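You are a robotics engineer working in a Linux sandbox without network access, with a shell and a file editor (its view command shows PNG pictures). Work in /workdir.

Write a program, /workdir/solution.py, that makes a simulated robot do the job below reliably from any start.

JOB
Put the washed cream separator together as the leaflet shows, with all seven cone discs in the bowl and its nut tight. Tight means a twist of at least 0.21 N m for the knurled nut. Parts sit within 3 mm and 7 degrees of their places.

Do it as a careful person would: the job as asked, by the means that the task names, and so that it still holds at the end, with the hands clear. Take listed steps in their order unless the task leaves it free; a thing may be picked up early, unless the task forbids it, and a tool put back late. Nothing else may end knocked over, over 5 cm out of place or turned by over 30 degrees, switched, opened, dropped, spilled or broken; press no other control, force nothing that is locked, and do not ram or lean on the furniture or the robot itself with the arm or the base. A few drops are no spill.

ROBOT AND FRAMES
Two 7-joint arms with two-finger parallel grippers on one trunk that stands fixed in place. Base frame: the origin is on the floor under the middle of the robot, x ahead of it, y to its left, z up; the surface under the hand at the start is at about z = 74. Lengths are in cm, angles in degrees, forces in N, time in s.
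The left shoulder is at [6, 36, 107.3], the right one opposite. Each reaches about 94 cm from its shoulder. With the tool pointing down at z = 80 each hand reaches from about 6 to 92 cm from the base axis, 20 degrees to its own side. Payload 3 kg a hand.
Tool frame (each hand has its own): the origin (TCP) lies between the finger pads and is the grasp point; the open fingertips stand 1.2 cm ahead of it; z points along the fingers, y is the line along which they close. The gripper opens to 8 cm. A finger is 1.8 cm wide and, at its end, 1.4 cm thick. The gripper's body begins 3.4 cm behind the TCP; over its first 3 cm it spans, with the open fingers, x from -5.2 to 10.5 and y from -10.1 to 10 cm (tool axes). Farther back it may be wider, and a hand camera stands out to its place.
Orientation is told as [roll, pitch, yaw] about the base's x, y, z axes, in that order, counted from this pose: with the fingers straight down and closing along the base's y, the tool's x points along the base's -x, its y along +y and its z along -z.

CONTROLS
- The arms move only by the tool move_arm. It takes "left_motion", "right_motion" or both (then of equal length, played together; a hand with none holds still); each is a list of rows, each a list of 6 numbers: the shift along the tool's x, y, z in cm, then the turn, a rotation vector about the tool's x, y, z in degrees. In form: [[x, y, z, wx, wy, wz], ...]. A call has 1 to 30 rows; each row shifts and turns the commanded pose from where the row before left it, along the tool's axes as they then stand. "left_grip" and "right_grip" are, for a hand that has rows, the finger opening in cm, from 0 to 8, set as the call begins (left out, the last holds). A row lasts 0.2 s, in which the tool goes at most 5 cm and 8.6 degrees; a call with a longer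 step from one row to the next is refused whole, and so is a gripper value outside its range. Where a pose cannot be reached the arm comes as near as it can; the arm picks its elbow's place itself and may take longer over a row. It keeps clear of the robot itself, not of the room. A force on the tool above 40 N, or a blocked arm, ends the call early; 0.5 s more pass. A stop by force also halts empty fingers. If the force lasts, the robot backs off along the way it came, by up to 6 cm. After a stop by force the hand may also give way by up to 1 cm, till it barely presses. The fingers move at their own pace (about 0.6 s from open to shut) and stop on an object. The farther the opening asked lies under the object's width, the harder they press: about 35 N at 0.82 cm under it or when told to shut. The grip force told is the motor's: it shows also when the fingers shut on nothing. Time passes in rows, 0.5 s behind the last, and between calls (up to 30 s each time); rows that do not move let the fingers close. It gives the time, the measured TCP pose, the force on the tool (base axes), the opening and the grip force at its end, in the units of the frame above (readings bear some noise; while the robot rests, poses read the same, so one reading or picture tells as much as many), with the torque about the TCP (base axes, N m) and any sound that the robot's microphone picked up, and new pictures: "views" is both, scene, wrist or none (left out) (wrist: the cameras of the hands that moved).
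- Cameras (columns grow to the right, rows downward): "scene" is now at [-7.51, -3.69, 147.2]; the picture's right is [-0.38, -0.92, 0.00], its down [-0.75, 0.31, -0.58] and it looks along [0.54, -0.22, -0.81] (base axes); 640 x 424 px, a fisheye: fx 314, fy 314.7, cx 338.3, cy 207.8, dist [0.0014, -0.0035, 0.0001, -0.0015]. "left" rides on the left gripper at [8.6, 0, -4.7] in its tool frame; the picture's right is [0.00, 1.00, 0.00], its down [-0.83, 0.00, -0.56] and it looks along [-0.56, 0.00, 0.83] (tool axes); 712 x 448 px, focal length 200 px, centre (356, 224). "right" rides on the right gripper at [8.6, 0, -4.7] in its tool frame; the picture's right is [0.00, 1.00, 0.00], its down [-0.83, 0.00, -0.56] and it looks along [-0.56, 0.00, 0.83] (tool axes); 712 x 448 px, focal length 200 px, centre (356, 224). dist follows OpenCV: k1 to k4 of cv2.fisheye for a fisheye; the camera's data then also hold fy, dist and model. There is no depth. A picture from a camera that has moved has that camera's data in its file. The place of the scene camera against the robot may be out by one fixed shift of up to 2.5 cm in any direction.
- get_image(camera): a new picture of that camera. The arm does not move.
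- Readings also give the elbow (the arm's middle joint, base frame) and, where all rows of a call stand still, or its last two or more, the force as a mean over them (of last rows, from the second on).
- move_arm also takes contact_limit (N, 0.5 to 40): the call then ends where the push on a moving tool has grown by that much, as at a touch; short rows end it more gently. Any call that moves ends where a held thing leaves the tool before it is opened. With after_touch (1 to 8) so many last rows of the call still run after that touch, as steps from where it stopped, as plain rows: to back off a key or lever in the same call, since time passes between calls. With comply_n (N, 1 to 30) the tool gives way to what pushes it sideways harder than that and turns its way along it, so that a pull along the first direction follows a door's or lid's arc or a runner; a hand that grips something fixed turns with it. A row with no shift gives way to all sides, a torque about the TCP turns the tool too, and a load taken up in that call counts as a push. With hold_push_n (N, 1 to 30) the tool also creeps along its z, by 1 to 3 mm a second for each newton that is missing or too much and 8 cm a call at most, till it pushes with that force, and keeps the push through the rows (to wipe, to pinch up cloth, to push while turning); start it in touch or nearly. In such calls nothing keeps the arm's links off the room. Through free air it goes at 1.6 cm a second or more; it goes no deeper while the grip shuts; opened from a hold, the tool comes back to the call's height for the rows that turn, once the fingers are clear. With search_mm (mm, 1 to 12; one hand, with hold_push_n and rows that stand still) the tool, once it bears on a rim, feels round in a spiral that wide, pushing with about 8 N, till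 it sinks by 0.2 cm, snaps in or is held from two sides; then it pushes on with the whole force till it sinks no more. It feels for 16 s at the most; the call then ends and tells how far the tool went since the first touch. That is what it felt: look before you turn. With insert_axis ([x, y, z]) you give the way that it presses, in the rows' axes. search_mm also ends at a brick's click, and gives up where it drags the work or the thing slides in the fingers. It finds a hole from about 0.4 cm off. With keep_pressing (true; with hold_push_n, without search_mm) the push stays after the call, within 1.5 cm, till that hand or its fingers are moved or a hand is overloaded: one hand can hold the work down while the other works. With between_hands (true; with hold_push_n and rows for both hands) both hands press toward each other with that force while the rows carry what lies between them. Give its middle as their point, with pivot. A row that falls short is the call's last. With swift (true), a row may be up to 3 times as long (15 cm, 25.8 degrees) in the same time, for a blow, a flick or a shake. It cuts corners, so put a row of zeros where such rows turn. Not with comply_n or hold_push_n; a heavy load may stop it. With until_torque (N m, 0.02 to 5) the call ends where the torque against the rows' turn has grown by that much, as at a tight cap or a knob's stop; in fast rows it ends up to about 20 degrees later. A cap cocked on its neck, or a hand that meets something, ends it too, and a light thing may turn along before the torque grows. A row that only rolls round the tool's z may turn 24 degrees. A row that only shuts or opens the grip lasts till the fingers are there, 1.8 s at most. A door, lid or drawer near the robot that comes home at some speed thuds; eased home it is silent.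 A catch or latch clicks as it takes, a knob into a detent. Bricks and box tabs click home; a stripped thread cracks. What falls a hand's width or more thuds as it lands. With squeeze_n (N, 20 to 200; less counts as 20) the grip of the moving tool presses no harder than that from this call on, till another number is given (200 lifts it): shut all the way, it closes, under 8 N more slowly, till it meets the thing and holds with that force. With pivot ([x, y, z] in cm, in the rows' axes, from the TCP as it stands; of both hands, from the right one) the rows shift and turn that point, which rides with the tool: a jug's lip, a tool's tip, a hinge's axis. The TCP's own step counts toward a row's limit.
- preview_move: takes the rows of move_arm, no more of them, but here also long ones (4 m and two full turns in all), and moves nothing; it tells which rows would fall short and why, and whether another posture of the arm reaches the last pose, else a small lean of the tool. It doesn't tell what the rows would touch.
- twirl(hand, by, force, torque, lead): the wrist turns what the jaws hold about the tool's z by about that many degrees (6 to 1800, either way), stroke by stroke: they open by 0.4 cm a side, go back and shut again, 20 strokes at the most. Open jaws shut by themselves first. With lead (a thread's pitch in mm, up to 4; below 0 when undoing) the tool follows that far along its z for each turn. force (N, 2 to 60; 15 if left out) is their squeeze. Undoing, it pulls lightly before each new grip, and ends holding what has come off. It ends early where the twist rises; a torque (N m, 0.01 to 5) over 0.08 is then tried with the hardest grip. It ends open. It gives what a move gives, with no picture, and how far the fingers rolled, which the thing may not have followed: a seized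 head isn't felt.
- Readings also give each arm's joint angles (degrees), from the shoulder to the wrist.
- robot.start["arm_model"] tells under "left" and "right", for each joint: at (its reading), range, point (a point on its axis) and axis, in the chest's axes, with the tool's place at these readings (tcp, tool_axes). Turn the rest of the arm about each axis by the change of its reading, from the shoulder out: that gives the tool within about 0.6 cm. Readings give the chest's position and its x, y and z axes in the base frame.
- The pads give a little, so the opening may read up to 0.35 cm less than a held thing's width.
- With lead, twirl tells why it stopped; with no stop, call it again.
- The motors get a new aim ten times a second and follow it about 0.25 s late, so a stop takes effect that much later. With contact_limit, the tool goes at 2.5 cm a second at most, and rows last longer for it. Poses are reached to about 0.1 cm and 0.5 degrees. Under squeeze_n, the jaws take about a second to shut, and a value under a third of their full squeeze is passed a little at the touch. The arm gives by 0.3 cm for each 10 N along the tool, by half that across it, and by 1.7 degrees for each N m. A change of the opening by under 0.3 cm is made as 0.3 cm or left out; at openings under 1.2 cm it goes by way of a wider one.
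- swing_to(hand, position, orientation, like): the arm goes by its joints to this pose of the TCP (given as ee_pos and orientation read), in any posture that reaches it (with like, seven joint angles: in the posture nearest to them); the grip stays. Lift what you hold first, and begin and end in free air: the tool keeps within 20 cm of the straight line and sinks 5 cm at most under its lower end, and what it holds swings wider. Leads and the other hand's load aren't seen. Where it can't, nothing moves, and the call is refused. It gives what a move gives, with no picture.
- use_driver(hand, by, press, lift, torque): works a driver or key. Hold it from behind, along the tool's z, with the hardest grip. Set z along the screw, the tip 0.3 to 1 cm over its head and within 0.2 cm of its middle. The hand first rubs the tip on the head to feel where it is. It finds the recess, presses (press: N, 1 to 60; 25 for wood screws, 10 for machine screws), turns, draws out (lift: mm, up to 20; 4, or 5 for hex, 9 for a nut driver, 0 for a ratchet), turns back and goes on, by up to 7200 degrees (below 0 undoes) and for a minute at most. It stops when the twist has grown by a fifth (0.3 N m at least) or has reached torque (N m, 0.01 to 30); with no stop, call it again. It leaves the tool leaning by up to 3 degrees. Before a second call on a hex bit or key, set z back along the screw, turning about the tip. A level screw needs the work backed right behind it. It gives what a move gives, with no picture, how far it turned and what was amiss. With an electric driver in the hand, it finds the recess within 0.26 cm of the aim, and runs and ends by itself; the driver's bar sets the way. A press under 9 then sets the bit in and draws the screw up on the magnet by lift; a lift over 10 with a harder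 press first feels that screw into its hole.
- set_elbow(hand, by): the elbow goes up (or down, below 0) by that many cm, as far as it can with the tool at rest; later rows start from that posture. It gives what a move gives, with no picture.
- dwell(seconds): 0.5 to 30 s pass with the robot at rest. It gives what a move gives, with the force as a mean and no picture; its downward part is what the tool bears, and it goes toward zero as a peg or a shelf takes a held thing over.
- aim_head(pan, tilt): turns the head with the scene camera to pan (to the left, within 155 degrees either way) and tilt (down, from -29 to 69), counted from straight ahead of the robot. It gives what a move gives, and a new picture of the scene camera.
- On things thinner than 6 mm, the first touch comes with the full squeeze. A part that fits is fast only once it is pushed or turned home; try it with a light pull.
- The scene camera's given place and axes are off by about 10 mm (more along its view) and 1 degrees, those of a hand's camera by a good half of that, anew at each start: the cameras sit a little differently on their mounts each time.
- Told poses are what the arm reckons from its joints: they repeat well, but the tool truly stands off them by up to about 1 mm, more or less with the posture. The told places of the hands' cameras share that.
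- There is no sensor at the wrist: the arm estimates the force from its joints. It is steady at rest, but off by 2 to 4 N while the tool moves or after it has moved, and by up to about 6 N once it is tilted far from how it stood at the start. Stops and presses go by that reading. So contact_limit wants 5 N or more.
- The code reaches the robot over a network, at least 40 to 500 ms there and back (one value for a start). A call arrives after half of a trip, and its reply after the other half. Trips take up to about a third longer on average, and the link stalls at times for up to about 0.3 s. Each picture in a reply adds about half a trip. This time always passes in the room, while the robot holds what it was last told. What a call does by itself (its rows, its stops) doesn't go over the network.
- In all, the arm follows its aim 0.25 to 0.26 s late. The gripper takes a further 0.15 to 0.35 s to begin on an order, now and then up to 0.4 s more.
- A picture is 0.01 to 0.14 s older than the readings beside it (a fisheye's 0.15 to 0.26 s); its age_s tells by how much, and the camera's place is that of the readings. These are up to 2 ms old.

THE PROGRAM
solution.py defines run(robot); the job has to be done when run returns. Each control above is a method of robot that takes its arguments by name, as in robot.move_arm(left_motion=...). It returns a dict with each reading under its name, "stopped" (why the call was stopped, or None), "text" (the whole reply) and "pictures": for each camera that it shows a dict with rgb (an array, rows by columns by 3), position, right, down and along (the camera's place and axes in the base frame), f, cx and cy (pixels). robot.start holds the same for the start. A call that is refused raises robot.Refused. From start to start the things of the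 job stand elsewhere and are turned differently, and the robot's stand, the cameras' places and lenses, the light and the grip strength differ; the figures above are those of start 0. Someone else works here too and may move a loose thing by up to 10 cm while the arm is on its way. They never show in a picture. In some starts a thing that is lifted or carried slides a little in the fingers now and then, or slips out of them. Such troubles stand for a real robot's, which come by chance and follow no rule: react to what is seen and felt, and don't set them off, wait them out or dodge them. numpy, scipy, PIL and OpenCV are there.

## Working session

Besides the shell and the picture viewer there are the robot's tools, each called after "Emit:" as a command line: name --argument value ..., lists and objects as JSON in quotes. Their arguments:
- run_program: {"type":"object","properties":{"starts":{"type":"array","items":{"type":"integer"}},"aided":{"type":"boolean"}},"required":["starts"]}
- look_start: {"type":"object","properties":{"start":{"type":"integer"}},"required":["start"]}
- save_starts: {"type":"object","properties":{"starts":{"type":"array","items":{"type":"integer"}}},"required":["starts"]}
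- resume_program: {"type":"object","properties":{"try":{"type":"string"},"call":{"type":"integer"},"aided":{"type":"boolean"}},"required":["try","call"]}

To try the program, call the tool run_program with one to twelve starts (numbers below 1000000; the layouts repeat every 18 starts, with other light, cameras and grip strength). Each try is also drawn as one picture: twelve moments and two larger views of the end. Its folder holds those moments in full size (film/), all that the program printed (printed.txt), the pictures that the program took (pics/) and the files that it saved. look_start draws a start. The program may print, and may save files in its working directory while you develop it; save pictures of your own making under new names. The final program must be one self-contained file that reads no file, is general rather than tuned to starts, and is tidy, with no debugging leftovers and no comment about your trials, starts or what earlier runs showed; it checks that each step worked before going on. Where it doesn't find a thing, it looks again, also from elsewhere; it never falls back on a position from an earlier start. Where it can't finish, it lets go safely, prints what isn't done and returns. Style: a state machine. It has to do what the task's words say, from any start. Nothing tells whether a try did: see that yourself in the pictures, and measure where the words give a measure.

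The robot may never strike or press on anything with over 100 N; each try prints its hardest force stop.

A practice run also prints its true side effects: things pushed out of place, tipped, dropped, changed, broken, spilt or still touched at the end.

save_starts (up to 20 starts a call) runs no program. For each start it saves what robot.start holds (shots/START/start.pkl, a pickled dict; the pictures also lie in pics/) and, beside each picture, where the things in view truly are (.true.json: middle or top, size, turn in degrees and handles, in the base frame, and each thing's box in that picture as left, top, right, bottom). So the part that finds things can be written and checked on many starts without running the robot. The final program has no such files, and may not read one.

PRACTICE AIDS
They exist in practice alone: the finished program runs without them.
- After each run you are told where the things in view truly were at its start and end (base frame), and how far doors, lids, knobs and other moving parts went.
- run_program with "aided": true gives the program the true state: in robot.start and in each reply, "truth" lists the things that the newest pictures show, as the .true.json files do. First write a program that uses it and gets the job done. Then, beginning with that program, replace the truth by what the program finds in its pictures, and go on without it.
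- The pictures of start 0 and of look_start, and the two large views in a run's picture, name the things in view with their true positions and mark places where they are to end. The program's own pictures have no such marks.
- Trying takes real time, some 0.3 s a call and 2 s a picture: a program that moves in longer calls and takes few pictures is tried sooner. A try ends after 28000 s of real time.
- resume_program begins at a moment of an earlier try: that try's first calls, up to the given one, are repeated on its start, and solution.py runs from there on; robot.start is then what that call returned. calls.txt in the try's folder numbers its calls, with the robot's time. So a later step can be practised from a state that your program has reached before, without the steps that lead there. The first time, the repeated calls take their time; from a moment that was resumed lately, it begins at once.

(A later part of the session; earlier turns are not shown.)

Emit:
run_program --starts '[0,1,7,9,10,12,15]' --aided true

```text
start 0: the program ran to its end; ended at 818 s after 465 calls; force stops 1, the hardest at 40 N; side effects: none; picture: runs/036_start0/film.png
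truly, at the start (base frame, cm): bowl base middle [80.5, -8.8, 78.6], turned 111.0 degrees; rubber ring middle [77.5, 14.2, 76.1], turned -61.0 degrees; cone disc middle [64.1, 23.9, 77.0], turned -108.0 degrees; cone disc middle [61.8, 17.0, 77.0], turned -108.0 degrees; cone disc middle [59.5, 10.2, 77.0], turned -108.0 degrees; cone disc middle [57.3, 3.4, 77.0], turned -108.0 degrees; cone disc middle [56.8, 26.3, 77.0], turned -108.0 degrees; cone disc middle [54.6, 19.4, 77.0], turned -108.0 degrees; cone disc middle [52.3, 12.6, 77.0], turned -108.0 degrees; necked disc middle [50.1, 5.7, 77.4], turned -108.0 degrees; bowl hood middle [59.2, 36.0, 77.0], turned 12.0 degrees; milk spout middle [76.2, -28.6, 76.8], turned -152.0 degrees; cream spout middle [57.3, -28.6, 76.2], turned -104.0 degrees; float chamber middle [62.6, -48.4, 75.7], turned 15.0 degrees; float middle [44.6, -14.8, 74.8], turned -1.0 degrees; milk vat middle [83.7, -47.9, 77.1], turned -72.0 degrees
truly, at the end (base frame, cm): bowl base middle [66.0, -7.0, 84.6], turned 90.0 degrees; rubber ring middle [66.0, -8.3, 82.4], turned -138.0 degrees; cone disc middle [64.1, 23.9, 77.0], turned -108.0 degrees; cone disc middle [61.8, 17.0, 77.0], turned -108.0 degrees; cone disc middle [59.5, 10.2, 77.0], turned -108.0 degrees; cone disc middle [57.3, 3.4, 77.0], turned -108.0 degrees; cone disc middle [56.8, 26.3, 77.0], turned -108.0 degrees; cone disc middle [54.6, 19.4, 77.0], turned -108.0 degrees; cone disc middle [52.3, 12.6, 77.0], turned -108.0 degrees; necked disc middle [50.1, 5.7, 77.4], turned -108.0 degrees; bowl hood middle [59.2, 36.0, 77.0], turned 12.0 degrees; milk spout middle [76.2, -28.6, 76.8], turned -152.0 degrees; cream spout middle [57.3, -28.6, 76.2], turned -104.0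 degrees; float chamber middle [62.6, -48.4, 75.7], turned 15.0 degrees; float middle [44.6, -14.8, 74.8], turned -1.0 degrees; milk vat middle [83.7, -47.9, 77.1], turned -72.0 degrees
Stopped: the rubber ring would not go into its place. Not done: rubber ring.
MB 285 real 897 cpu 74 ['check -> find #93 w 8.00', 'find -> judge #112 w 8.00', 'judge -> press #112 w 8.00', 'press -> check #119 w 4.99', 'check -> find #126 w 7.98', 'find -> judge #144 w 7.98', 'judge -> press #144 w 7.98', 'press -> check #151 w 5.01', 'check -> find #158 w 8.00', 'find -> judge #176 w 8.00', 'judge -> press #176 w 8.00', 'press -> check #183 w 5.01', 'check -> find #190 w 8.00', 'find -> judge #208 w 8.00', 'judge -> press #208 w 8.00', 'press -> check #215 w 5.01', 'check -> find #222 w 8.00', 'find -> judge #240 w 8.00', 'judge -> press #240 w 8.00', 'press -> check #247 w 4.99', 'check -> find #254 w 7.98', 'find -> judge #272 w 7.98', 'judge -> press #272 w 7.98', 'press -> check #279 w 4.99', 'check -> find #286 w 7.98', 'find -> judge #304 w 7.98', 'judge -> press #304 w 7.98', 'press -> check #311 w 5.01', 'check -> find #318 w 8.00', 'find -> judge #336 w 8.00', 'judge -> press #336 w 8.00', 'press -> check #343 w 5.04', 'check -> find #350 w 8.00', 'find -> judge #368 w 8.00', 'judge -> press #368 w 8.00', 'press -> check #375 w 4.97', 'check -> find #382 w 7.96', 'find -> judge #400 w 7.96', 'judge -> press #400 w 7.96', 'press -> check #407 w 4.99', 'check -> find #414 w 8.00', 'find -> judge #432 w 8.00', 'judge -> press #432 w 8.00', 'press -> check #439 w 4.97', 'check -> find #446 w 7.96', 'find -> judge #464 w 7.96', 'judge -> press #464 w 7.96']

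start 1: the program ran to its end; ended at 772 s after 447 calls; force stops 0; side effects: none; picture: runs/036_start1/film.png
truly, at the start (base frame, cm): bowl base middle [45.5, -3.4, 78.6], turned 160.0 degrees; rubber ring middle [67.6, 22.8, 76.1], turned -99.0 degrees; cone disc middle [52.8, 32.0, 77.0], turned -89.0 degrees; cone disc middle [52.9, 24.8, 77.0], turned -89.0 degrees; cone disc middle [53.0, 17.6, 77.0], turned -89.0 degrees; cone disc middle [53.1, 10.4, 77.0], turned -89.0 degrees; cone disc middle [45.2, 31.9, 77.0], turned -89.0 degrees; cone disc middle [45.3, 24.7, 77.0], turned -89.0 degrees; cone disc middle [45.4, 17.5, 77.0], turned -89.0 degrees; necked disc middle [45.5, 10.3, 77.4], turned -89.0 degrees; bowl hood middle [63.7, 40.6, 77.0], turned -91.0 degrees; milk spout middle [62.7, -20.6, 76.8], turned -139.0 degrees; cream spout middle [48.4, -20.9, 76.2], turned -123.0 degrees; float chamber middle [57.7, -37.7, 75.7], turned 90.0 degrees; float middle [69.7, -2.1, 74.8], turned 68.0 degrees; milk vat middle [74.0, -42.3, 77.1], turned -112.0 degrees
truly, at the end (base frame, cm): bowl base middle [56.0, -2.0, 84.6], turned 180.0 degrees; rubber ring middle [57.1, -2.6, 82.4], turned 125.0 degrees; cone disc middle [52.8, 32.0, 77.0], turned -89.0 degrees; cone disc middle [52.9, 24.8, 77.0], turned -89.0 degrees; cone disc middle [53.0, 17.6, 77.0], turned -89.0 degrees; cone disc middle [53.1, 10.4, 77.0], turned -89.0 degrees; cone disc middle [45.2, 31.9, 77.0], turned -89.0 degrees; cone disc middle [45.3, 24.7, 77.0], turned -89.0 degrees; cone disc middle [45.4, 17.5, 77.0], turned -89.0 degrees; necked disc middle [45.5, 10.3, 77.4], turned -89.0 degrees; bowl hood middle [63.7, 40.6, 77.0], turned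 -91.0 degrees; milk spout middle [62.7, -20.6, 76.8], turned -139.0 degrees; cream spout middle [48.4, -20.9, 76.2], turned -123.0 degrees; float chamber middle [57.7, -37.7, 75.7], turned 90.0 degrees; float middle [69.7, -2.1, 74.8], turned 68.0 degrees; milk vat middle [74.0, -42.3, 77.1], turned -112.0 degrees
Stopped: the rubber ring would not go into its place. Not done: rubber ring.
MB 281 real 838 cpu 70 ['check -> find #75 w 7.97', 'find -> judge #94 w 7.97', 'judge -> press #94 w 7.97', 'press -> check #101 w 5.05', 'check -> find #108 w 8.01', 'find -> judge #126 w 8.01', 'judge -> press #126 w 8.01', 'press -> check #133 w 5.00', 'check -> find #140 w 8.01', 'find -> judge #158 w 8.01', 'judge -> press #158 w 8.01', 'press -> check #165 w 5.03', 'check -> find #172 w 8.01', 'find -> judge #190 w 8.01', 'judge -> press #190 w 8.01', 'press -> check #197 w 5.02', 'check -> find #204 w 8.01', 'find -> judge #222 w 8.01', 'judge -> press #222 w 8.01', 'press -> check #229 w 4.96', 'check -> find #236 w 7.97', 'find -> judge #254 w 7.97', 'judge -> press #254 w 7.97', 'press -> check #261 w 4.98', 'check -> find #268 w 7.97', 'find -> judge #286 w 7.97', 'judge -> press #286 w 7.97', 'press -> check #293 w 5.03', 'check -> find #300 w 8.01', 'find -> judge #318 w 8.01', 'judge -> press #318 w 8.01', 'press -> check #325 w 4.98', 'check -> find #332 w 7.97', 'find -> judge #350 w 7.97', 'judge -> press #350 w 7.97', 'press -> check #357 w 5.03', 'check -> find #364 w 8.01', 'find -> judge #382 w 8.01', 'judge -> press #382 w 8.01', 'press -> check #389 w 5.03', 'check -> find #396 w 8.01', 'find -> judge #414 w 8.01', 'judge -> press #414 w 8.01', 'press -> check #421 w 5.00', 'check -> find #428 w 8.01', 'find -> judge #446 w 8.01', 'judge -> press #446 w 8.01']

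start 7: the program ran to its end; ended at 169 s after 84 calls; force stops 0; side effects: none; picture: runs/036_start7/film.png
truly, at the start (base frame, cm): bowl base middle [80.1, -9.1, 78.6], turned -82.0 degrees; rubber ring middle [76.3, 20.0, 76.1], turned -96.0 degrees; cone disc middle [65.1, 30.8, 77.0], turned -92.0 degrees; cone disc middle [64.8, 23.6, 77.0], turned -92.0 degrees; cone disc middle [64.5, 16.4, 77.0], turned -92.0 degrees; cone disc middle [64.2, 9.2, 77.0], turned -92.0 degrees; cone disc middle [57.5, 31.1, 77.0], turned -92.0 degrees; cone disc middle [57.2, 23.9, 77.0], turned -92.0 degrees; cone disc middle [56.9, 16.7, 77.0], turned -92.0 degrees; necked disc middle [56.6, 9.5, 77.4], turned -92.0 degrees; bowl hood middle [73.1, 42.2, 77.0], turned -158.0 degrees; milk spout middle [75.9, -22.3, 76.8], turned 168.0 degrees; cream spout middle [52.5, -20.6, 76.2], turned -156.0 degrees; float chamber middle [56.6, -50.8, 75.7], turned 160.0 degrees; float middle [52.2, -7.1, 74.8], turned -9.0 degrees; milk vat middle [77.1, -43.8, 77.1], turned -86.0 degrees
truly, at the end (base frame, cm): bowl base middle [66.0, -7.0, 84.6], turned -88.0 degrees; rubber ring middle [66.0, -7.0, 81.6], turned 170.0 degrees; cone disc middle [65.1, 30.8, 77.0], turned -92.0 degrees; cone disc middle [64.8, 23.6, 77.0], turned -92.0 degrees; cone disc middle [64.5, 16.4, 77.0], turned -92.0 degrees; cone disc middle [64.2, 9.2, 77.0], turned -92.0 degrees; cone disc middle [57.5, 31.1, 77.0], turned -92.0 degrees; cone disc middle [57.2, 23.9, 77.0], turned -92.0 degrees; cone disc middle [56.9, 16.7, 77.0], turned -92.0 degrees; necked disc middle [56.6, 9.5, 77.4], turned -92.0 degrees; bowl hood middle [73.1, 42.2, 77.0], turned -158.0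 degrees; milk spout middle [75.9, -22.3, 76.8], turned 168.0 degrees; cream spout middle [52.5, -20.6, 76.2], turned -156.0 degrees; float chamber middle [56.6, -50.8, 75.7], turned 160.0 degrees; float middle [52.2, -7.1, 74.8], turned -9.0 degrees; milk vat middle [77.1, -43.8, 77.1], turned -86.0 degrees
The separator is put together, but its nut was not felt tight.
MB 285 real 283 cpu 33 []

start 9: the program ran to its end; ended at 345 s after 176 calls; force stops 0; side effects: none; picture: runs/036_start9/film.png
truly, at the start (base frame, cm): bowl base middle [81.3, -21.2, 78.6], turned -37.0 degrees; rubber ring middle [80.3, -1.8, 76.1], turned -55.0 degrees; cone disc middle [56.2, 23.3, 77.0], turned -79.0 degrees; cone disc middle [57.6, 16.2, 77.0], turned -79.0 degrees; cone disc middle [58.9, 9.1, 77.0], turned -79.0 degrees; cone disc middle [60.3, 2.1, 77.0], turned -79.0 degrees; cone disc middle [48.7, 21.8, 77.0], turned -79.0 degrees; cone disc middle [50.1, 14.7, 77.0], turned -79.0 degrees; cone disc middle [51.5, 7.7, 77.0], turned -79.0 degrees; necked disc middle [52.8, 0.6, 77.4], turned -79.0 degrees; bowl hood middle [83.1, 22.2, 77.0], turned 96.0 degrees; milk spout middle [69.4, -36.1, 76.8], turned 91.0 degrees; cream spout middle [52.8, -34.5, 76.2], turned -48.0 degrees; float chamber middle [61.8, -58.8, 75.7], turned -145.0 degrees; float middle [57.2, -13.8, 74.8], turned 5.0 degrees; milk vat middle [85.7, -45.7, 77.1], turned -16.0 degrees
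truly, at the end (base frame, cm): bowl base middle [66.0, -17.0, 84.6], turned 0.0 degrees; rubber ring middle [65.0, -17.0, 82.4], turned 45.0 degrees; cone disc middle [56.2, 23.3, 77.0], turned -79.0 degrees; cone disc middle [57.6, 16.2, 77.0], turned -79.0 degrees; cone disc middle [58.9, 9.1, 77.0], turned -79.0 degrees; cone disc middle [60.3, 2.1, 77.0], turned -79.0 degrees; cone disc middle [48.7, 21.8, 77.0], turned -79.0 degrees; cone disc middle [50.1, 14.7, 77.0], turned -79.0 degrees; cone disc middle [51.5, 7.7, 77.0], turned -79.0 degrees; necked disc middle [52.8, 0.6, 77.4], turned -79.0 degrees; bowl hood middle [83.1, 22.2, 77.0], turned 96.0 degrees; milk spout middle [69.4, -36.1, 76.8], turned 91.0 degrees; cream spout middle [52.8, -34.5, 76.2], turned -48.0 degrees; float chamber middle [61.8, -58.8, 75.7], turned -145.0 degrees; float middle [57.2, -13.8, 74.8], turned 5.0 degrees; milk vat middle [85.7, -45.7, 77.1], turned -16.0 degrees
The separator is put together, but its nut was not felt tight.
MB 281 real 425 cpu 43 ['check -> find #78 w 7.96', 'find -> judge #96 w 7.96', 'judge -> press #96 w 7.96', 'press -> check #104 w 5.03', 'check -> find #111 w 8.00', 'find -> judge #130 w 8.00', 'judge -> press #130 w 8.00', 'press -> check #138 w 5.05', 'check -> find #145 w 8.00', 'find -> judge #164 w 8.00', 'judge -> press #164 w 8.00', 'press -> check #172 w 5.00']

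start 10: the program ran to its end; ended at 260 s after 137 calls; force stops 0; side effects: none; picture: runs/036_start10/film.png
truly, at the start (base frame, cm): bowl base middle [66.6, -8.2, 78.6], turned -89.0 degrees; rubber ring middle [62.3, 18.6, 76.1], turned -95.0 degrees; cone disc middle [46.1, 29.2, 77.0], turned -90.0 degrees; cone disc middle [46.1, 22.0, 77.0], turned -90.0 degrees; cone disc middle [46.0, 14.8, 77.0], turned -90.0 degrees; cone disc middle [46.0, 7.6, 77.0], turned -90.0 degrees; cone disc middle [38.5, 29.3, 77.0], turned -90.0 degrees; cone disc middle [38.5, 22.1, 77.0], turned -90.0 degrees; cone disc middle [38.4, 14.9, 77.0], turned -90.0 degrees; necked disc middle [38.4, 7.7, 77.4], turned -90.0 degrees; bowl hood middle [50.5, 38.7, 77.0], turned 66.0 degrees; milk spout middle [66.1, -27.3, 76.8], turned -70.0 degrees; cream spout middle [45.3, -28.2, 76.2], turned -116.0 degrees; float chamber middle [34.7, -45.5, 75.7], turned -4.0 degrees; float middle [38.5, -11.1, 74.8], turned 87.0 degrees; milk vat middle [52.9, -49.1, 77.1], turned 152.0 degrees
truly, at the end (base frame, cm): bowl base middle [51.0, -7.0, 84.6], turned -92.0 degrees; rubber ring middle [49.8, -7.4, 82.4], turned 72.0 degrees; cone disc middle [46.1, 29.2, 77.0], turned -90.0 degrees; cone disc middle [46.1, 22.0, 77.0], turned -90.0 degrees; cone disc middle [46.0, 14.8, 77.0], turned -90.0 degrees; cone disc middle [46.0, 7.6, 77.0], turned -90.0 degrees; cone disc middle [38.5, 29.3, 77.0], turned -90.0 degrees; cone disc middle [38.5, 22.1, 77.0], turned -90.0 degrees; cone disc middle [38.4, 14.9, 77.0], turned -90.0 degrees; necked disc middle [38.4, 7.7, 77.4], turned -90.0 degrees; bowl hood middle [50.5, 38.7, 77.0], turned 66.0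 degrees; milk spout middle [66.1, -27.3, 76.8], turned -70.0 degrees; cream spout middle [45.3, -28.2, 76.2], turned -116.0 degrees; float chamber middle [34.7, -45.5, 75.7], turned -4.0 degrees; float middle [38.5, -11.1, 74.8], turned 87.0 degrees; milk vat middle [52.9, -49.1, 77.1], turned 152.0 degrees
The separator is put together, but its nut was not felt tight.
MB 281 real 344 cpu 37 ['check -> find #74 w 8.00', 'find -> judge #93 w 8.00', 'judge -> press #93 w 8.00', 'press -> check #100 w 5.03', 'check -> find #107 w 8.00', 'find -> judge #125 w 8.00', 'judge -> press #125 w 8.00', 'press -> check #133 w 4.97']

start 12: the program ran to its end; ended at 636 s after 326 calls; force stops 1, the hardest at 40 N; side effects: none; picture: runs/036_start12/film.png
truly, at the start (base frame, cm): bowl base middle [77.7, -7.2, 79.6], turned -24.0 degrees; rubber ring middle [75.5, 3.3, 76.1], turned -96.0 degrees; cone disc middle [55.5, 18.8, 77.0], turned -88.0 degrees; cone disc middle [55.8, 11.6, 77.0], turned -88.0 degrees; cone disc middle [56.0, 4.4, 77.0], turned -88.0 degrees; cone disc middle [56.3, -2.8, 77.0], turned -88.0 degrees; cone disc middle [47.9, 18.5, 77.0], turned -88.0 degrees; cone disc middle [48.2, 11.3, 77.0], turned -88.0 degrees; cone disc middle [48.4, 4.1, 77.0], turned -88.0 degrees; necked disc middle [48.7, -3.1, 77.4], turned -88.0 degrees; bowl hood middle [71.8, 20.9, 77.0], turned -173.0 degrees; milk spout middle [75.7, -28.8, 76.8], turned 100.0 degrees; cream spout middle [50.1, -41.5, 76.2], turned 127.0 degrees; float chamber middle [50.6, -64.6, 75.7], turned -6.0 degrees; float middle [44.3, -23.3, 74.8], turned -4.0 degrees; milk vat middle [81.5, -52.6, 77.1], turned -148.0 degrees
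truly, at the end (base frame, cm): bowl base middle [61.0, -17.0, 84.6], turned 0.0 degrees; rubber ring middle [61.0, -16.9, 81.6], turned -133.0 degrees; cone disc middle [55.5, 18.8, 77.0], turned -88.0 degrees; cone disc middle [55.8, 11.6, 77.0], turned -88.0 degrees; cone disc middle [56.0, 4.4, 77.0], turned -88.0 degrees; cone disc middle [56.3, -2.8, 77.0], turned -88.0 degrees; cone disc middle [47.9, 18.5, 77.0], turned -88.0 degrees; cone disc middle [48.2, 11.3, 77.0], turned -88.0 degrees; cone disc middle [48.4, 4.1, 77.0], turned -88.0 degrees; necked disc middle [48.7, -3.1, 77.4], turned -88.0 degrees; bowl hood middle [71.8, 20.9, 77.0], turned -173.0 degrees; milk spout middle [75.7, -28.8, 76.8], turned 100.0 degrees; cream spout middle [50.1, -41.5, 76.2], turned 127.0 degrees; float chamber middle [50.6, -64.6, 75.7], turned -6.0 degrees; float middle [44.3, -23.3, 74.8], turned -4.0 degrees; milk vat middle [81.5, -52.6, 77.1], turned -148.0 degrees
The separator is put together, but its nut was not felt tight.
MB 288 real 718 cpu 59 ['check -> find #76 w 8.01', 'find -> judge #94 w 8.01', 'judge -> press #94 w 8.01', 'press -> check #101 w 5.00', 'check -> find #108 w 8.01', 'find -> judge #126 w 8.01', 'judge -> press #126 w 8.01', 'press -> check #133 w 5.00', 'check -> find #140 w 8.01', 'find -> judge #158 w 8.01', 'judge -> press #158 w 8.01', 'press -> check #165 w 5.04', 'check -> find #172 w 8.01', 'find -> judge #190 w 8.01', 'judge -> press #190 w 8.01', 'press -> check #197 w 5.04', 'check -> find #204 w 8.01', 'find -> judge #222 w 8.01', 'judge -> press #222 w 8.01', 'press -> check #229 w 5.00', 'check -> find #236 w 8.01', 'find -> judge #254 w 8.01', 'judge -> press #254 w 8.01', 'press -> check #261 w 4.97', 'check -> find #268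 w 7.94', 'find -> judge #286 w 7.94', 'judge -> press #286 w 7.94', 'press -> check #293 w 4.97', 'check -> find #300 w 7.94', 'find -> judge #318 w 7.94', 'judge -> press #318 w 7.94', 'press -> check #325 w 4.97']

start 15: the program ran to its end; ended at 151 s after 73 calls; force stops 0; side effects: none; picture: runs/036_start15/film.png
truly, at the start (base frame, cm): bowl base middle [66.3, -2.8, 78.6], turned 75.0 degrees; rubber ring middle [58.9, 7.4, 76.1], turned -90.0 degrees; cone disc middle [41.5, 23.2, 77.0], turned -70.0 degrees; cone disc middle [43.9, 16.5, 77.0], turned -70.0 degrees; cone disc middle [46.4, 9.7, 77.0], turned -70.0 degrees; cone disc middle [48.8, 2.9, 77.0], turned -70.0 degrees; cone disc middle [34.3, 20.7, 77.0], turned -70.0 degrees; cone disc middle [36.8, 13.9, 77.0], turned -70.0 degrees; cone disc middle [39.2, 7.1, 77.0], turned -70.0 degrees; necked disc middle [41.6, 0.3, 77.4], turned -70.0 degrees; bowl hood middle [76.5, 21.4, 77.0], turned 67.0 degrees; milk spout middle [55.6, -40.8, 76.8], turned -165.0 degrees; cream spout middle [39.1, -37.6, 76.2], turned -86.0 degrees; float chamber middle [40.4, -62.3, 75.7], turned 76.0 degrees; float middle [35.4, -9.0, 74.8], turned 130.0 degrees; milk vat middle [64.1, -61.8, 77.1], turned -22.0 degrees
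truly, at the end (base frame, cm): bowl base middle [51.0, -17.0, 84.6], turned 88.0 degrees; rubber ring middle [50.8, -15.7, 82.4], turned -126.0 degrees; cone disc middle [41.5, 23.2, 77.0], turned -70.0 degrees; cone disc middle [43.9, 16.5, 77.0], turned -70.0 degrees; cone disc middle [46.4, 9.7, 77.0], turned -70.0 degrees; cone disc middle [48.8, 2.9, 77.0], turned -70.0 degrees; cone disc middle [34.3, 20.7, 77.0], turned -70.0 degrees; cone disc middle [36.8, 13.9, 77.0], turned -70.0 degrees; cone disc middle [39.2, 7.1, 77.0], turned -70.0 degrees; necked disc middle [41.6, 0.3, 77.4], turned -70.0 degrees; bowl hood middle [76.5, 21.4, 77.0], turned 67.0 degrees; milk spout middle [55.6, -40.8, 76.8], turned -165.0 degrees; cream spout middle [39.1, -37.6, 76.2], turned -86.0 degrees; float chamber middle [40.4, -62.3, 75.7], turned 76.0 degrees; float middle [35.4, -9.0, 74.8], turned 130.0 degrees; milk vat middle [64.1, -61.8, 77.1], turned -22.0 degrees
The separator is put together, but its nut was not felt tight.
MB 281 real 234 cpu 30 []
```

```bash
cd /workdir && ls && ls runs | tail -12 && wc -l src/*.py && cat src/g_job.py
```

```text
build.sh
dev
pics
runs
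shots
solution.py
src
start0
tab.py
035_start95
035_start96
035_start97
035_start98
035_start99
036_start0
036_start1
036_start10
036_start12
036_start15
036_start7
036_start9
   128 src/a_geometry.py
   194 src/b_shapes.py
   331 src/c_vision.py
   377 src/d_scene.py
   383 src/e_plan.py
   184 src/f_arms.py
   581 src/g_job.py
  2178 total
# ---------------------------------------------------------------------------- the job

NAMES = {"base": "bowl base", "ring": "rubber ring", "disc": "cone disc", "neck": "necked disc",
         "hood": "bowl hood", "nut": "knurled nut", "milk": "milk spout", "cream": "cream spout",
         "chamber": "float chamber", "float": "float", "vat": "milk vat", "stopper": "stopper"}
# How far above its seat a part begins to go onto what carries it.
ENTRY = {"base": 1.5, "milk": 0.7, "cream": 0.7, "chamber": 0.7, "float": 0.4, "vat": 0.7,
         "stopper": 1.55}
NUT_THREAD, NUT_LEAD_MM, NUT_TORQUE = 0.85, 1.5, 0.21
# Level shifts, in the tool's axes, by which a part feels for its seat.
DABS = sorted(lattice(span(0.26, 0.13), span(0.14, 0.14), [0]), key=lambda shift: abs(shift).sum())
SHAKE = [[x, 0, z, 0, 0, 0] for x, z in ((0, 0), (0, 0), (0.3, -0.6), (-0.6, 0), (0.3, 0.6))]
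MOST_ATTEMPTS = 12


class GiveUp(Exception):
    """The job can't go on."""


def is_seated(thing, seat):
    """Whether a thing is seen at a seat, well within what the job allows."""
    miss = thing.pose.p - seat.p
    turned = abs(wrap(thing.pose.yaw - seat.yaw)) if thing.kind in SPOUT_YAW else 0
    return (thing.score > SEEN and abs(miss[2]) < 0.25 and max(thing.pose.tilt, turned) < 4.5
            and length(miss[:2]) < (0.22 if thing.kind == "float" else 0.4))


class Job:
    """The state machine: each state is a method that returns the next one."""

    def __init__(self, robot):
        self.scene = Scene()
        self.arms = Arms(robot, self.scene)
        self.hand = HANDS[0]
        self.part = self.plan = self.hold = None
        self.holding = self.nut_tight = self.sees_vat = False
        self.tried, self.set_aside, self.looked_again = [], [], []

    @property
    def step(self):
        return len(self.scene.stack)

    @property
    def seat(self):
        return self.scene.seat(self.step)

    @property
    def tool(self):
        return self.arms.tool(self.hand)

    def run(self):
        state = self.survey
        try:
            while state:
                state = state()
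        except (GiveUp, self.arms.robot.Refused) as reason:
            self.give_up(reason)

    # ------------------------------------------------------------------ finding everything

    def survey(self):
        """State: look over the table, calibrate the cameras by the drive and find everything."""
        arms, scene = self.arms, self.scene
        views = [arms.view(hand, arms.reading) for hand in HANDS]
        for tour in TOURS:
            views += arms.look_over_table(*tour)
            if not scene.drive and scene.find_drive(views):
                views += self.look_round_drive(views)
            if scene.drive and scene.find_parts(views):
                for _ in range(2):
                    scene.calibrate(views)
                scene.find_furniture(views)
                return self.choose
        raise GiveUp("not found: " + ", ".join(NAMES[kind] for kind in scene.missing()))

    def look_round_drive(self, views):
        """Views of the drive from all sides, which tell how the cameras sit on the hands."""
        arms, scene, close = self.arms, self.scene, []
        for hand in HANDS:
            for yaw in np.array([50, -30, -110, -190]) * SIDE[hand]:
                close += arms.look_at(hand, scene.drive.pose(5 * UP), [23], yaw)
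        for own in by_camera(views + close):
            scene.drive = Thing("drive", find_mount(own, scene.drive))
            adjust(own, [scene.drive], (4, 3, 2), offsets=[own[0].mount, scene.drive.offset])
        scene.calibrate(views + close)
        return close

    # ------------------------------------------------------------------ taking a part

    def choose(self):
        """State: choose the part to move next, and how."""
        if self.step == len(STEPS):
            return self.finish
        for self.part, self.plan in self.options():
            if self.reachable(self.plan):
                self.count_attempt(self.plan.hand, self.plan.pick)
                return self.approach
        self.part = self.loose_parts(self.step)[0]
        if self.step in self.looked_again:
            raise GiveUp(f"there is no way to take the {NAMES[self.part.kind]}")
        self.looked_again.append(self.step)
        return self.find

    def count_attempt(self, hand, pose):
        self.hand = hand
        self.tried.append(pose)
        if len(self.tried) > MOST_ATTEMPTS:
            raise GiveUp(f"the {NAMES[self.part.kind]} would not go into its place")

    def options(self):
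        """Parts with their plans: first those that the growing stack would shut in."""
        scene = self.scene
        for step in range(self.step + 1, len(STEPS)):
            for part in self.loose_parts(step):
                beside = length(part.pose.p - scene.drive.pose.p) < 24
                if beside and part.kind not in (*RACK_HEIGHT, *self.set_aside):
                    self.set_aside.append(part.kind)
                    planner = Planner(scene, part)
                    if planner.cost_at_step(step, part.pose) > AWKWARD:
                        yield from ((part, plan) for plan in planner.detours(step)[:6])
        parts = self.loose_parts(self.step)
        parts = [part for part in parts if scene.on_stack(part.pose)] or parts
        direct = [(part, plan) for part in parts
                  for plan in Planner(scene, part).transfers(self.seat)]
        direct.sort(key=lambda option: self.cost_of(option[1]))
        yield from (option for option in direct[:8] if self.cost_of(option[1]) < 1.5 * AWKWARD)
        for part in parts:
            plans = sorted(Planner(scene, part).detours(self.step), key=self.cost_of)
            yield from ((part, plan) for plan in plans)
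        fallen = [part for part in parts if part.pose.tilt > FALLEN]
        yield from ((part, plan) for part in fallen for plan in Planner(scene, part).turnovers())
        yield from direct
        yield from ((part, plan) for part in fallen for plan in Planner(scene, part).relays())

    def cost_of(self, plan):
        """A plan's cost: less for the hand at work, more for a grip that has been tried."""
        tried = sum(3 * plan.pick.is_near(pose, 1.5, 6) + 2.5 * plan.pick.is_near(pose, 1.2, 181)
                    for pose in self.tried)
        return plan.cost - 2 * (plan.hand == self.hand) + tried

    def loose_parts(self, step):
        return [part for part in self.scene.loose if part.kind == STEPS[step][0]]

    def reachable(self, plan):
        arms, hand = self.arms, plan.hand
        arms.park(OTHER[hand])
        path = arms.route(hand, arms.tool(hand), plan.pick.shifted(8 * UP)) + [plan.pick] * 2
        path += arms.route(hand, plan.pick, plan.place, self.part)
        return arms.reaches(hand, path)

    def approach(self):
        """State: go over the part and see whether it and its neighbours still lie there."""
        arms, scene, plan = self.arms, self.scene, self.plan
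        if not arms.travel(self.hand, plan.pick.shifted(8 * UP), grip=plan.grip.before):
            return self.choose
        views = [arms.view(self.hand)]
        if self.part.kind == "base" or self.part.pose.tilt > 3:
            arms.feel(self.hand, plan.pick.shifted(5 * UP) @ Pose([0, 1.5, 0]))
            views.append(arms.view(self.hand))
        found = refit(views, self.part, 0.9, scene.others(self.part))
        if found.score < SEEN:
            return self.find
        self.replace_part(found)
        gone = scene.vanished(views[0], scene.loose)
        if gone and len(self.tried) < MOST_ATTEMPTS / 3:
            self.part = gone[0]
            return self.find
        return self.grasp

    def replace_part(self, part):
        self.scene.loose[self.scene.loose.index(self.part)] = part
        self.part = part

    def grasp(self):
        """State: go down round the part and grip it; beside a flat one, down to the table."""
        arms, hand, grip, part = self.arms, self.hand, self.plan.grip, self.part
        pick = part.pose @ self.plan.hold
        back = unit(UP - pick.R[2, 1] * pick.R[:, 1])
        blocked = max(0, self.scene.ground(pick.p) - lowest_tip(pick, grip.before))
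        arms.feel(hand, pick.shifted((3 + blocked) * back))
        if blocked:
            arms.feel(hand, pick.shifted((0.4 + blocked) * back))
            short = arms.feel(hand, pick.shifted((blocked - 0.4) * back), 5, step=0.1) - 0.4
        else:
            short = arms.feel(hand, pick)
            if short > 0.25:
                short = arms.feel(hand, pick)
        if short < 0.45:
            squeeze = 25 if part.kind in ("disc", "neck", "float") else 200
            arms.fingers(hand, 2.6 if grip.style == "inside" else 0, squeeze_n=squeeze)
            self.hold = part.pose.inverse() @ self.tool
            self.holding = self.feels_part()
            if self.holding:
                return self.carry
            arms.fingers(hand, grip.before)
        arms.rise(hand, 8)
        return self.choose if len(self.tried) < 2 else self.find

    def feels_part(self):
        """Whether the opening fits the part; a thin wall feels much like nothing at all."""
        return abs(self.arms.opening(self.hand) - self.plan.grip.width) < 0.4

    # ------------------------------------------------------------------ putting it in place

    def goal(self):
        """Where the part in hand has to end, turned as it hangs now unless it is a spout."""
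        goal = self.seat if self.scene.on_stack(self.plan.goal) else self.plan.goal
        if self.part.kind in SPOUT_YAW:
            return goal
        return goal @ Pose(R=spin((goal.inverse() @ self.plan.place @ self.hold.inverse()).yaw))

    def held_pose(self):
        return self.tool @ self.hold.inverse()

    def foot(self):
        return self.held_pose().p[2]

    def carry(self):
        """State: bring the part over its place and measure how it sits in the fingers."""
        top = self.plan.goal.p[2] + (2 if self.part.kind == "stopper" else 1)
        if self.scene.on_stack(self.plan.goal):
            top = max([TABLE + 7.5] + [t.pose.p[2] + t.shape.height for t in self.scene.stack])
        for _ in range(3):
            over = self.goal().at_height(top + 1.5) @ self.hold
            arrived = self.arms.travel(self.hand, over, self.part)
            if not self.measure_hold():
                return self.lost
            if arrived:
                return self.lower if self.scene.on_stack(self.plan.goal) else self.set_by
        return self.put_down

    def measure_hold(self):
        """Measure the part in the fingers, against the stack; tells whether it is there."""
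        arms, scene, tool = self.arms, self.scene, self.tool
        self.replace_part(Thing(self.part.kind, self.held_pose()))
        if self.plan.tips:
            return self.feels_part()
        view = arms.view(self.hand)
        if scene.on_stack(self.part.pose):
            scene.register(view)
            if self.part.kind == "stopper":
                self.sees_vat = scene.refit_top(view)
        held = refit_held([view], self.part, tool, scene.others(self.part))
        felt = self.feels_part() and arms.opening(self.hand) > 0.06
        if held.score > (SEEN / 2 if felt else SEEN) and self.feels_part():
            self.hold = held.pose.inverse() @ tool
            self.replace_part(held)
            return True
        return felt

    def set_by(self):
        """State: lower the part onto a spot beside the stack."""
        arms, hand, goal = self.arms, self.hand, self.goal()
        arms.go(hand, goal.at_height(self.foot()) @ self.hold, step=1)
        if self.plan.goal is not self.scene.holder or not self.dab(DABS, 0.6):
            arms.feel(hand, goal.shifted(-0.4 * UP) @ self.hold, step=0.3)
        if self.plan.tips:
            self.tip_over()
        return self.release

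    def tip_over(self):
        """Press the part's edge on the table and swing it over that edge, between the pads."""
        tool, pose = self.tool, self.held_pose()
        edge = self.part.shape.lowest(pose)
        axis = -np.sign(tool.R[:, 1] @ lean(pose.R[:, 2])) * tool.R[:, 1]
        ahead, path = self.plan.grip.depth * UP, []
        for angle in np.linspace(0, pose.tilt - 40, 25):
            pinch = edge + turn(angle * axis) @ (tool(ahead) - edge) - 0.18 * UP
            path.append(Pose(pinch, turn(-angle / 3 * axis) @ tool.R) @ Pose(-ahead))
        self.arms.follow(self.hand, path, contact_limit=22)

    def lower(self):
        """State: lower the part into its place, by touch; measure again if it won't go in."""
        for _ in range(3):
            done = self.set_on() if self.part.kind in ENTRY else self.thread_on()
            if done or not self.feels_part():
                return self.release
            self.arms.rise(self.hand, 1.5)
            if not self.measure_hold():
                return self.lost
        return self.put_down

    def thread_on(self):
        """Lower a part of the bowl over the post, as far as the hand can follow it."""
        arms, hand, kind = self.arms, self.hand, self.part.kind
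        arms.feel(hand, self.goal().at_height(POST_TOP + 0.6) @ self.hold)
        end = release_pose(kind, self.goal().shifted(-0.5 * UP), self.hold)
        arms.feel(hand, end @ self.hold, step=0.2 if kind == "nut" else 0.5)
        return self.foot() < max(self.seat.p[2], end.p[2]) + (0.2 if kind == "nut" else 0.3)

    def set_on(self):
        """Lower a part to just over its seat, measure it once more and set it home."""
        arms, hand, kind = self.arms, self.hand, self.part.kind
        if self.foot() > self.seat.p[2] + ENTRY[kind] + 2.5:
            arms.go(hand, self.goal().at_height(self.foot()) @ self.hold, step=1)
            arms.feel(hand, self.goal().shifted((ENTRY[kind] + 1.2) * UP) @ self.hold)
            if not self.measure_hold():
                return False
        if kind == "stopper":
            entered = self.sees_vat and self.dab(DABS, 1.3) and self.sees_in_outlet(1.4)
            return entered and self.push_stopper()
        if kind == "base":
            return self.dab(NO_SHIFT, 0.3) or self.turn_onto_spindle()
        if kind == "float":
            return self.dab(DABS[:7], 0.3, depth=-0.12)
        return self.dab(DABS[:7], 0.25, forces=(6, 10))

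    def dab(self, shifts, height, forces=(6,), depth=0.4):
        """Touch down at spots round the goal; tells whether the part sank to a height over it."""
        arms, hand = self.arms, self.hand
        for shift in shifts @ spin(yaw_of(self.tool)).T:
            aim = self.goal().shifted(shift)
            above = aim.shifted((ENTRY[self.part.kind] + 0.4) * UP)
            if self.foot() < above.p[2]:
                arms.rise(hand, above.p[2] - self.foot())
            arms.feel(hand, above @ self.hold)
            for force in forces:
                arms.feel(hand, aim.shifted(-depth * UP) @ self.hold, force, step=0.15)
                if self.foot() < aim.p[2] + height:
                    return True
        return False

    def sees_in_outlet(self, height):
        """Whether the stopper's tip is seen in the outlet, less than a height over its seat."""
        held = self.measure_hold()
        miss = self.held_pose().p - self.seat.p
        return held and self.sees_vat and length(miss[:2]) < 0.6 and miss[2] < height

    def push_stopper(self):
        """Push the stopper into the outlet and centre the vat by it; tells whether it has taken."""
        self.arms.feel(self.hand, self.tool.shifted(-2.4 * UP), 31, step=0.1)
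        if not self.sees_in_outlet(0.95):
            return False
        vat = self.scene.stack[-1].pose
        aside = (vat.p - self.scene.drive.pose.p) * [1, 1, 0]
        if length(aside) > 0.12:
            shift = -min(0.2, length(aside) - 0.03) * unit(aside)
            self.arms.go(self.hand, self.tool.shifted(shift), step=0.05)
            self.scene.stack[-1] = Thing("vat", vat.shifted(shift))
        return True

    def turn_onto_spindle(self):
        """Turn the bowl base under a light push until its square socket drops on."""
        arms, hand = self.arms, self.hand
        for change in [6] * 8 + [-6] * 16:
            tool, axis = self.tool, Pose(self.held_pose().p)
            path = [axis @ Pose(R=spin(change * share)) @ axis.inverse() @ tool
                    for share in (1 / 3, 2 / 3, 1, 1)]
            arms.follow(hand, path, hold_push_n=6, insert_axis=(-tool.R[2]).tolist())
            if self.foot() < self.seat.p[2] + 0.8:
                arms.feel(hand, self.tool.shifted(-1.2 * UP), 9, step=0.2)
                break
        return self.foot() < self.seat.p[2] + 0.3

    def let_go(self):
        """Work the fingers until their opening shows them free, and lift the hand clear."""
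        arms, hand, grip = self.arms, self.hand, self.plan.grip
        opening = grip.after
        if grip.style == "inside":
            opening = 3.2 if self.scene.on_stack(self.tool) and self.shed_ring() else 1.3
        for _ in range(3):
            if abs(arms.fingers(hand, opening) - opening) < 0.25 and not arms.reading["stopped"]:
                break
        self.holding = False
        arms.rise(hand, 6, grip=opening)

    def shed_ring(self):
        """Shake the ring off beside the post, else go above the post; tells whether it is off."""
        for rows in ([STILL] * 3, SHAKE, SHAKE):
            self.arms.send(self.hand, rows, self.plan.grip.after)
            if self.arms.fingers(self.hand, 3.2) > 2.95:
                return True
        self.arms.go(self.hand, self.tool.at_height(POST_TOP + 1.6), step=1)
        return False

    def release(self):
        """State: open the fingers and lift the hand clear."""
        self.replace_part(Thing(self.part.kind, self.goal()))
        self.let_go()
        if self.scene.on_stack(self.plan.goal):
            return self.check
        return self.choose if self.plan.goal.tilt < 3 else self.find

    def views_of(self, thing):
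        """Ever more views of a thing on the stack: from where the hand is, then from two sides."""
        arms, views = self.arms, []
        for yaw in (None, 20, -100):
            for view in ([arms.view(self.hand)] if yaw is None else
                         arms.look_at(self.hand, thing.middle, [19, 23], yaw * SIDE[self.hand])):
                self.scene.register(view)
                views.append(view)
                yield views

    def look_at_seat(self, seat):
        """The part as it is seen at a seat; if in doubt, from other sides too."""
        expected = found = Thing(self.part.kind, seat)
        for views in self.views_of(expected):
            found = refit_seated(views, expected, self.scene.others(self.part))
            if is_seated(found, seat):
                break
        return found

    def check(self):
        """State: see whether the part sits in its place."""
        found = self.look_at_seat(self.seat)
        if not is_seated(found, self.seat):
            return self.find
        self.replace_part(found)
        return self.tighten if found.kind == "nut" else self.accept

    def accept(self):
        """State: count the part as one of the stack."""
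        kind, seat = self.part.kind, self.seat
        if kind in CASINGS:
            seat = Pose(self.part.pose.at_height(seat.p[2]).p, seat.R)
        self.scene.loose.remove(self.part)
        self.scene.stack.append(Thing(kind, seat.shifted(-NUT_THREAD * (kind == "nut") * UP)))
        self.tried = []
        return self.inspect

    def inspect(self):
        """State: see that the later parts haven't turned the spouts."""
        casings = [thing for thing in self.scene.stack if thing.kind in CASINGS]
        if len(casings) < 2:
            return self.choose
        for views in self.views_of(casings[-1]):
            turns = [spout_turn(views, casings[i], casings[i + 1:]) for i in range(2)]
            if all(abs(angle) < 5 for angle in turns):
                break
        for spout, angle in zip(casings, turns):
            if abs(angle) >= 5:
                self.part, seat = spout, spout.pose
                spout.pose = seat @ Pose(R=spin(angle))
                self.turn_spout(seat)
                spout.pose = seat
                return self.inspect
        return self.choose

    def turn_spout(self, seat):
        """Turn a spout of the stack back to its seat, by the end of its channel."""
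        arms, start = self.arms, self.part.pose
        grip = GRIPS[self.part.kind][0]._replace(radius=9.7, depth=0.2)
        plans = Planner(self.scene, self.part, [grip]).transfers(seat)
        plan = next(filter(self.reachable, plans), None)
        if not plan:
            raise GiveUp(f"the {NAMES[self.part.kind]} is turned out of its place")
        self.count_attempt(plan.hand, plan.pick)
        arms.travel(plan.hand, plan.pick @ Pose(-6 * UP), grip=plan.grip.before)
        if arms.feel(plan.hand, plan.pick) < 0.45:
            arms.fingers(plan.hand, plan.grip.width + 0.1)
            yaws = wrap(seat.yaw - start.yaw) * np.linspace(0, 1, 25)
            arms.follow(plan.hand, [start @ Pose(R=spin(yaw)) @ plan.hold for yaw in yaws],
                        contact_limit=8)
            arms.fingers(plan.hand, plan.grip.after)
        arms.go(plan.hand, self.tool @ Pose(-6 * UP), step=2)

    # ------------------------------------------------------------------ the nut

    def tighten(self):
        """State: screw the nut down until the wrist feels the torque, and see that it is down."""
        arms, home = self.arms, self.seat.shifted(-NUT_THREAD * UP)
        self.replace_part(Thing("nut", self.seat))
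        for self.plan in Planner(self.scene, self.part).transfers(self.seat, [0]):
            if self.reachable(self.plan):
                break
        self.count_attempt(self.plan.hand, self.plan.pick)
        arms.travel(self.hand, self.plan.pick.shifted(3 * UP), grip=self.plan.grip.before)
        arms.feel(self.hand, self.plan.pick.shifted(2 * UP))
        self.nut_tight = any(self.screw(home, rounds) for rounds in (3, 1))
        arms.rise(self.hand, 6)
        if not is_seated(self.look_at_seat(home), home):
            return self.find
        return self.accept if self.nut_tight or len(self.tried) > 2 else self.tighten

    def screw(self, home, rounds):
        """Run the nut down, then turn it with the hardest grip; tells whether it was felt tight."""
        arms, hand, tight = self.arms, self.hand, False
        while rounds and not tight:
            arms.feel(hand, Pose(home.p + 1.9 * UP, attitude(yaw_of(self.tool))))
            tight = arms.twirl(hand, by=850, force=35, torque=1.5 * NUT_TORQUE, lead=NUT_LEAD_MM)
            rounds -= 1
        for _ in range(4):
            arms.rise(hand, 2)
            arms.turn_to(hand, Pose(home.p + 3.5 * UP, self.plan.pick.R))
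            arms.feel(hand, Pose(home.p + 1.5 * UP, self.plan.pick.R))
            if arms.try_twist(hand, 2 * NUT_TORQUE, self.plan.grip) > 1.1 * NUT_TORQUE or tight:
                return True
        return False

    # ------------------------------------------------------------------ when things go wrong

    def put_down(self):
        """State: choose a free spot for the part in hand, so as to take it afresh."""
        arms, hand = self.arms, self.hand
        self.count_attempt(hand, self.plan.pick)
        for plan in Planner(self.scene, self.part).set_downs(self.plan, self.hold):
            if arms.reaches(hand, arms.route(hand, self.tool, plan.place, self.part)):
                self.plan = plan
                return self.carry
        raise GiveUp(f"there is no free spot for the {NAMES[self.part.kind]}")

    def lost(self):
        """State: the part has left the fingers."""
        self.let_go()
        return self.find

    def find(self):
        """State: look for a part that is not where it was believed to be."""
        arms, scene, kind = self.arms, self.scene, self.part.kind
        scene.loose.remove(self.part)
        spot = self.part.pose.at_height(TABLE + 2).p
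        hints = [Thing(kind, self.seat).middle] if scene.on_stack(self.part.pose) else []
        nearby = arms.look_round((hints + [spot])[0], [30, 36])
        for tour in (None, *TOURS):
            views = nearby + (arms.look_over_table(*tour) if tour else [])
            area = scene.table_area() if tour else [(x - 18, x + 18) for x in spot[:2]]
            for middle in itertools.chain(hints, scene.sightings(views, kind, area)):
                close = nearest_views(arms.look_round(middle, [20, 24, 30]) + views, middle, 3)
                self.part = fit_anyhow(close, kind, middle, scene.things)
                if len(close) > 1 and self.part.score > 1.25 * SEEN and not scene.knows(self.part):
                    scene.loose.append(self.part)
                    return self.judge
        raise GiveUp(f"the {NAMES[kind]} is not to be found")

    def judge(self):
        """State: decide what to do with a part that has been found again."""
        part = self.part
        if part.kind != STEPS[self.step][0]:
            return self.choose
        if is_seated(part, self.seat):
            return self.tighten if part.kind == "nut" else self.accept
        aside, above = length((part.pose.p - self.seat.p)[:2]), part.pose.p[2] - self.seat.p[2]
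        if part.kind == "nut" and aside < 0.4 and above < 0:
            return self.tighten
        if part.kind in THREADED and aside < 2 and part.pose.tilt < 50:
            return self.press
        if part.kind == "stopper" and aside < 0.4 and part.pose.tilt < 12:
            return self.press
        return self.choose

    def press(self):
        """State: with shut fingers, push home a part that has stuck above its seat."""
        arms, planner = self.arms, Planner(self.scene, self.part)
        for hand, start, end in planner.shoves(self.seat) + planner.presses(self.seat):
            arms.park(OTHER[hand])
            if arms.reaches(hand, arms.route(hand, arms.tool(hand), start)):
                self.count_attempt(hand, start)
                arms.travel(hand, start.shifted(4 * UP), grip=0)
                arms.feel(hand, start)
                arms.feel(hand, end, 32 if self.part.kind == "stopper" else 8, step=0.15)
                arms.feel(hand, start)
                arms.rise(hand, 8)
                arms.fingers(hand, 5)
                return self.check
        return self.choose

    # ------------------------------------------------------------------ the end

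    def finish(self):
        """State: take both hands away."""
        for hand in (self.hand, OTHER[self.hand]):
            self.arms.park(hand)
        if self.step == len(STEPS):
            nut = "and its nut is tight" if self.nut_tight else "but its nut was not felt tight"
            print(f"The separator is put together, {nut}.")

    def give_up(self, reason):
        """Put back what is in the hand, take the hands away and tell what is left to do."""
        with contextlib.suppress(self.arms.robot.Refused):
            if self.holding:
                self.arms.travel(self.hand, self.plan.pick.shifted(4 * UP), self.part)
                self.arms.feel(self.hand, self.tool.at_height(TABLE))
                self.let_go()
            if self.scene.drive:
                self.finish()
        left = ", ".join(NAMES[kind] for kind, _ in STEPS[self.step:])
        print(f"Stopped: {reason}. Not done: {left}.")


def run(robot):
    Job(robot).run()
```

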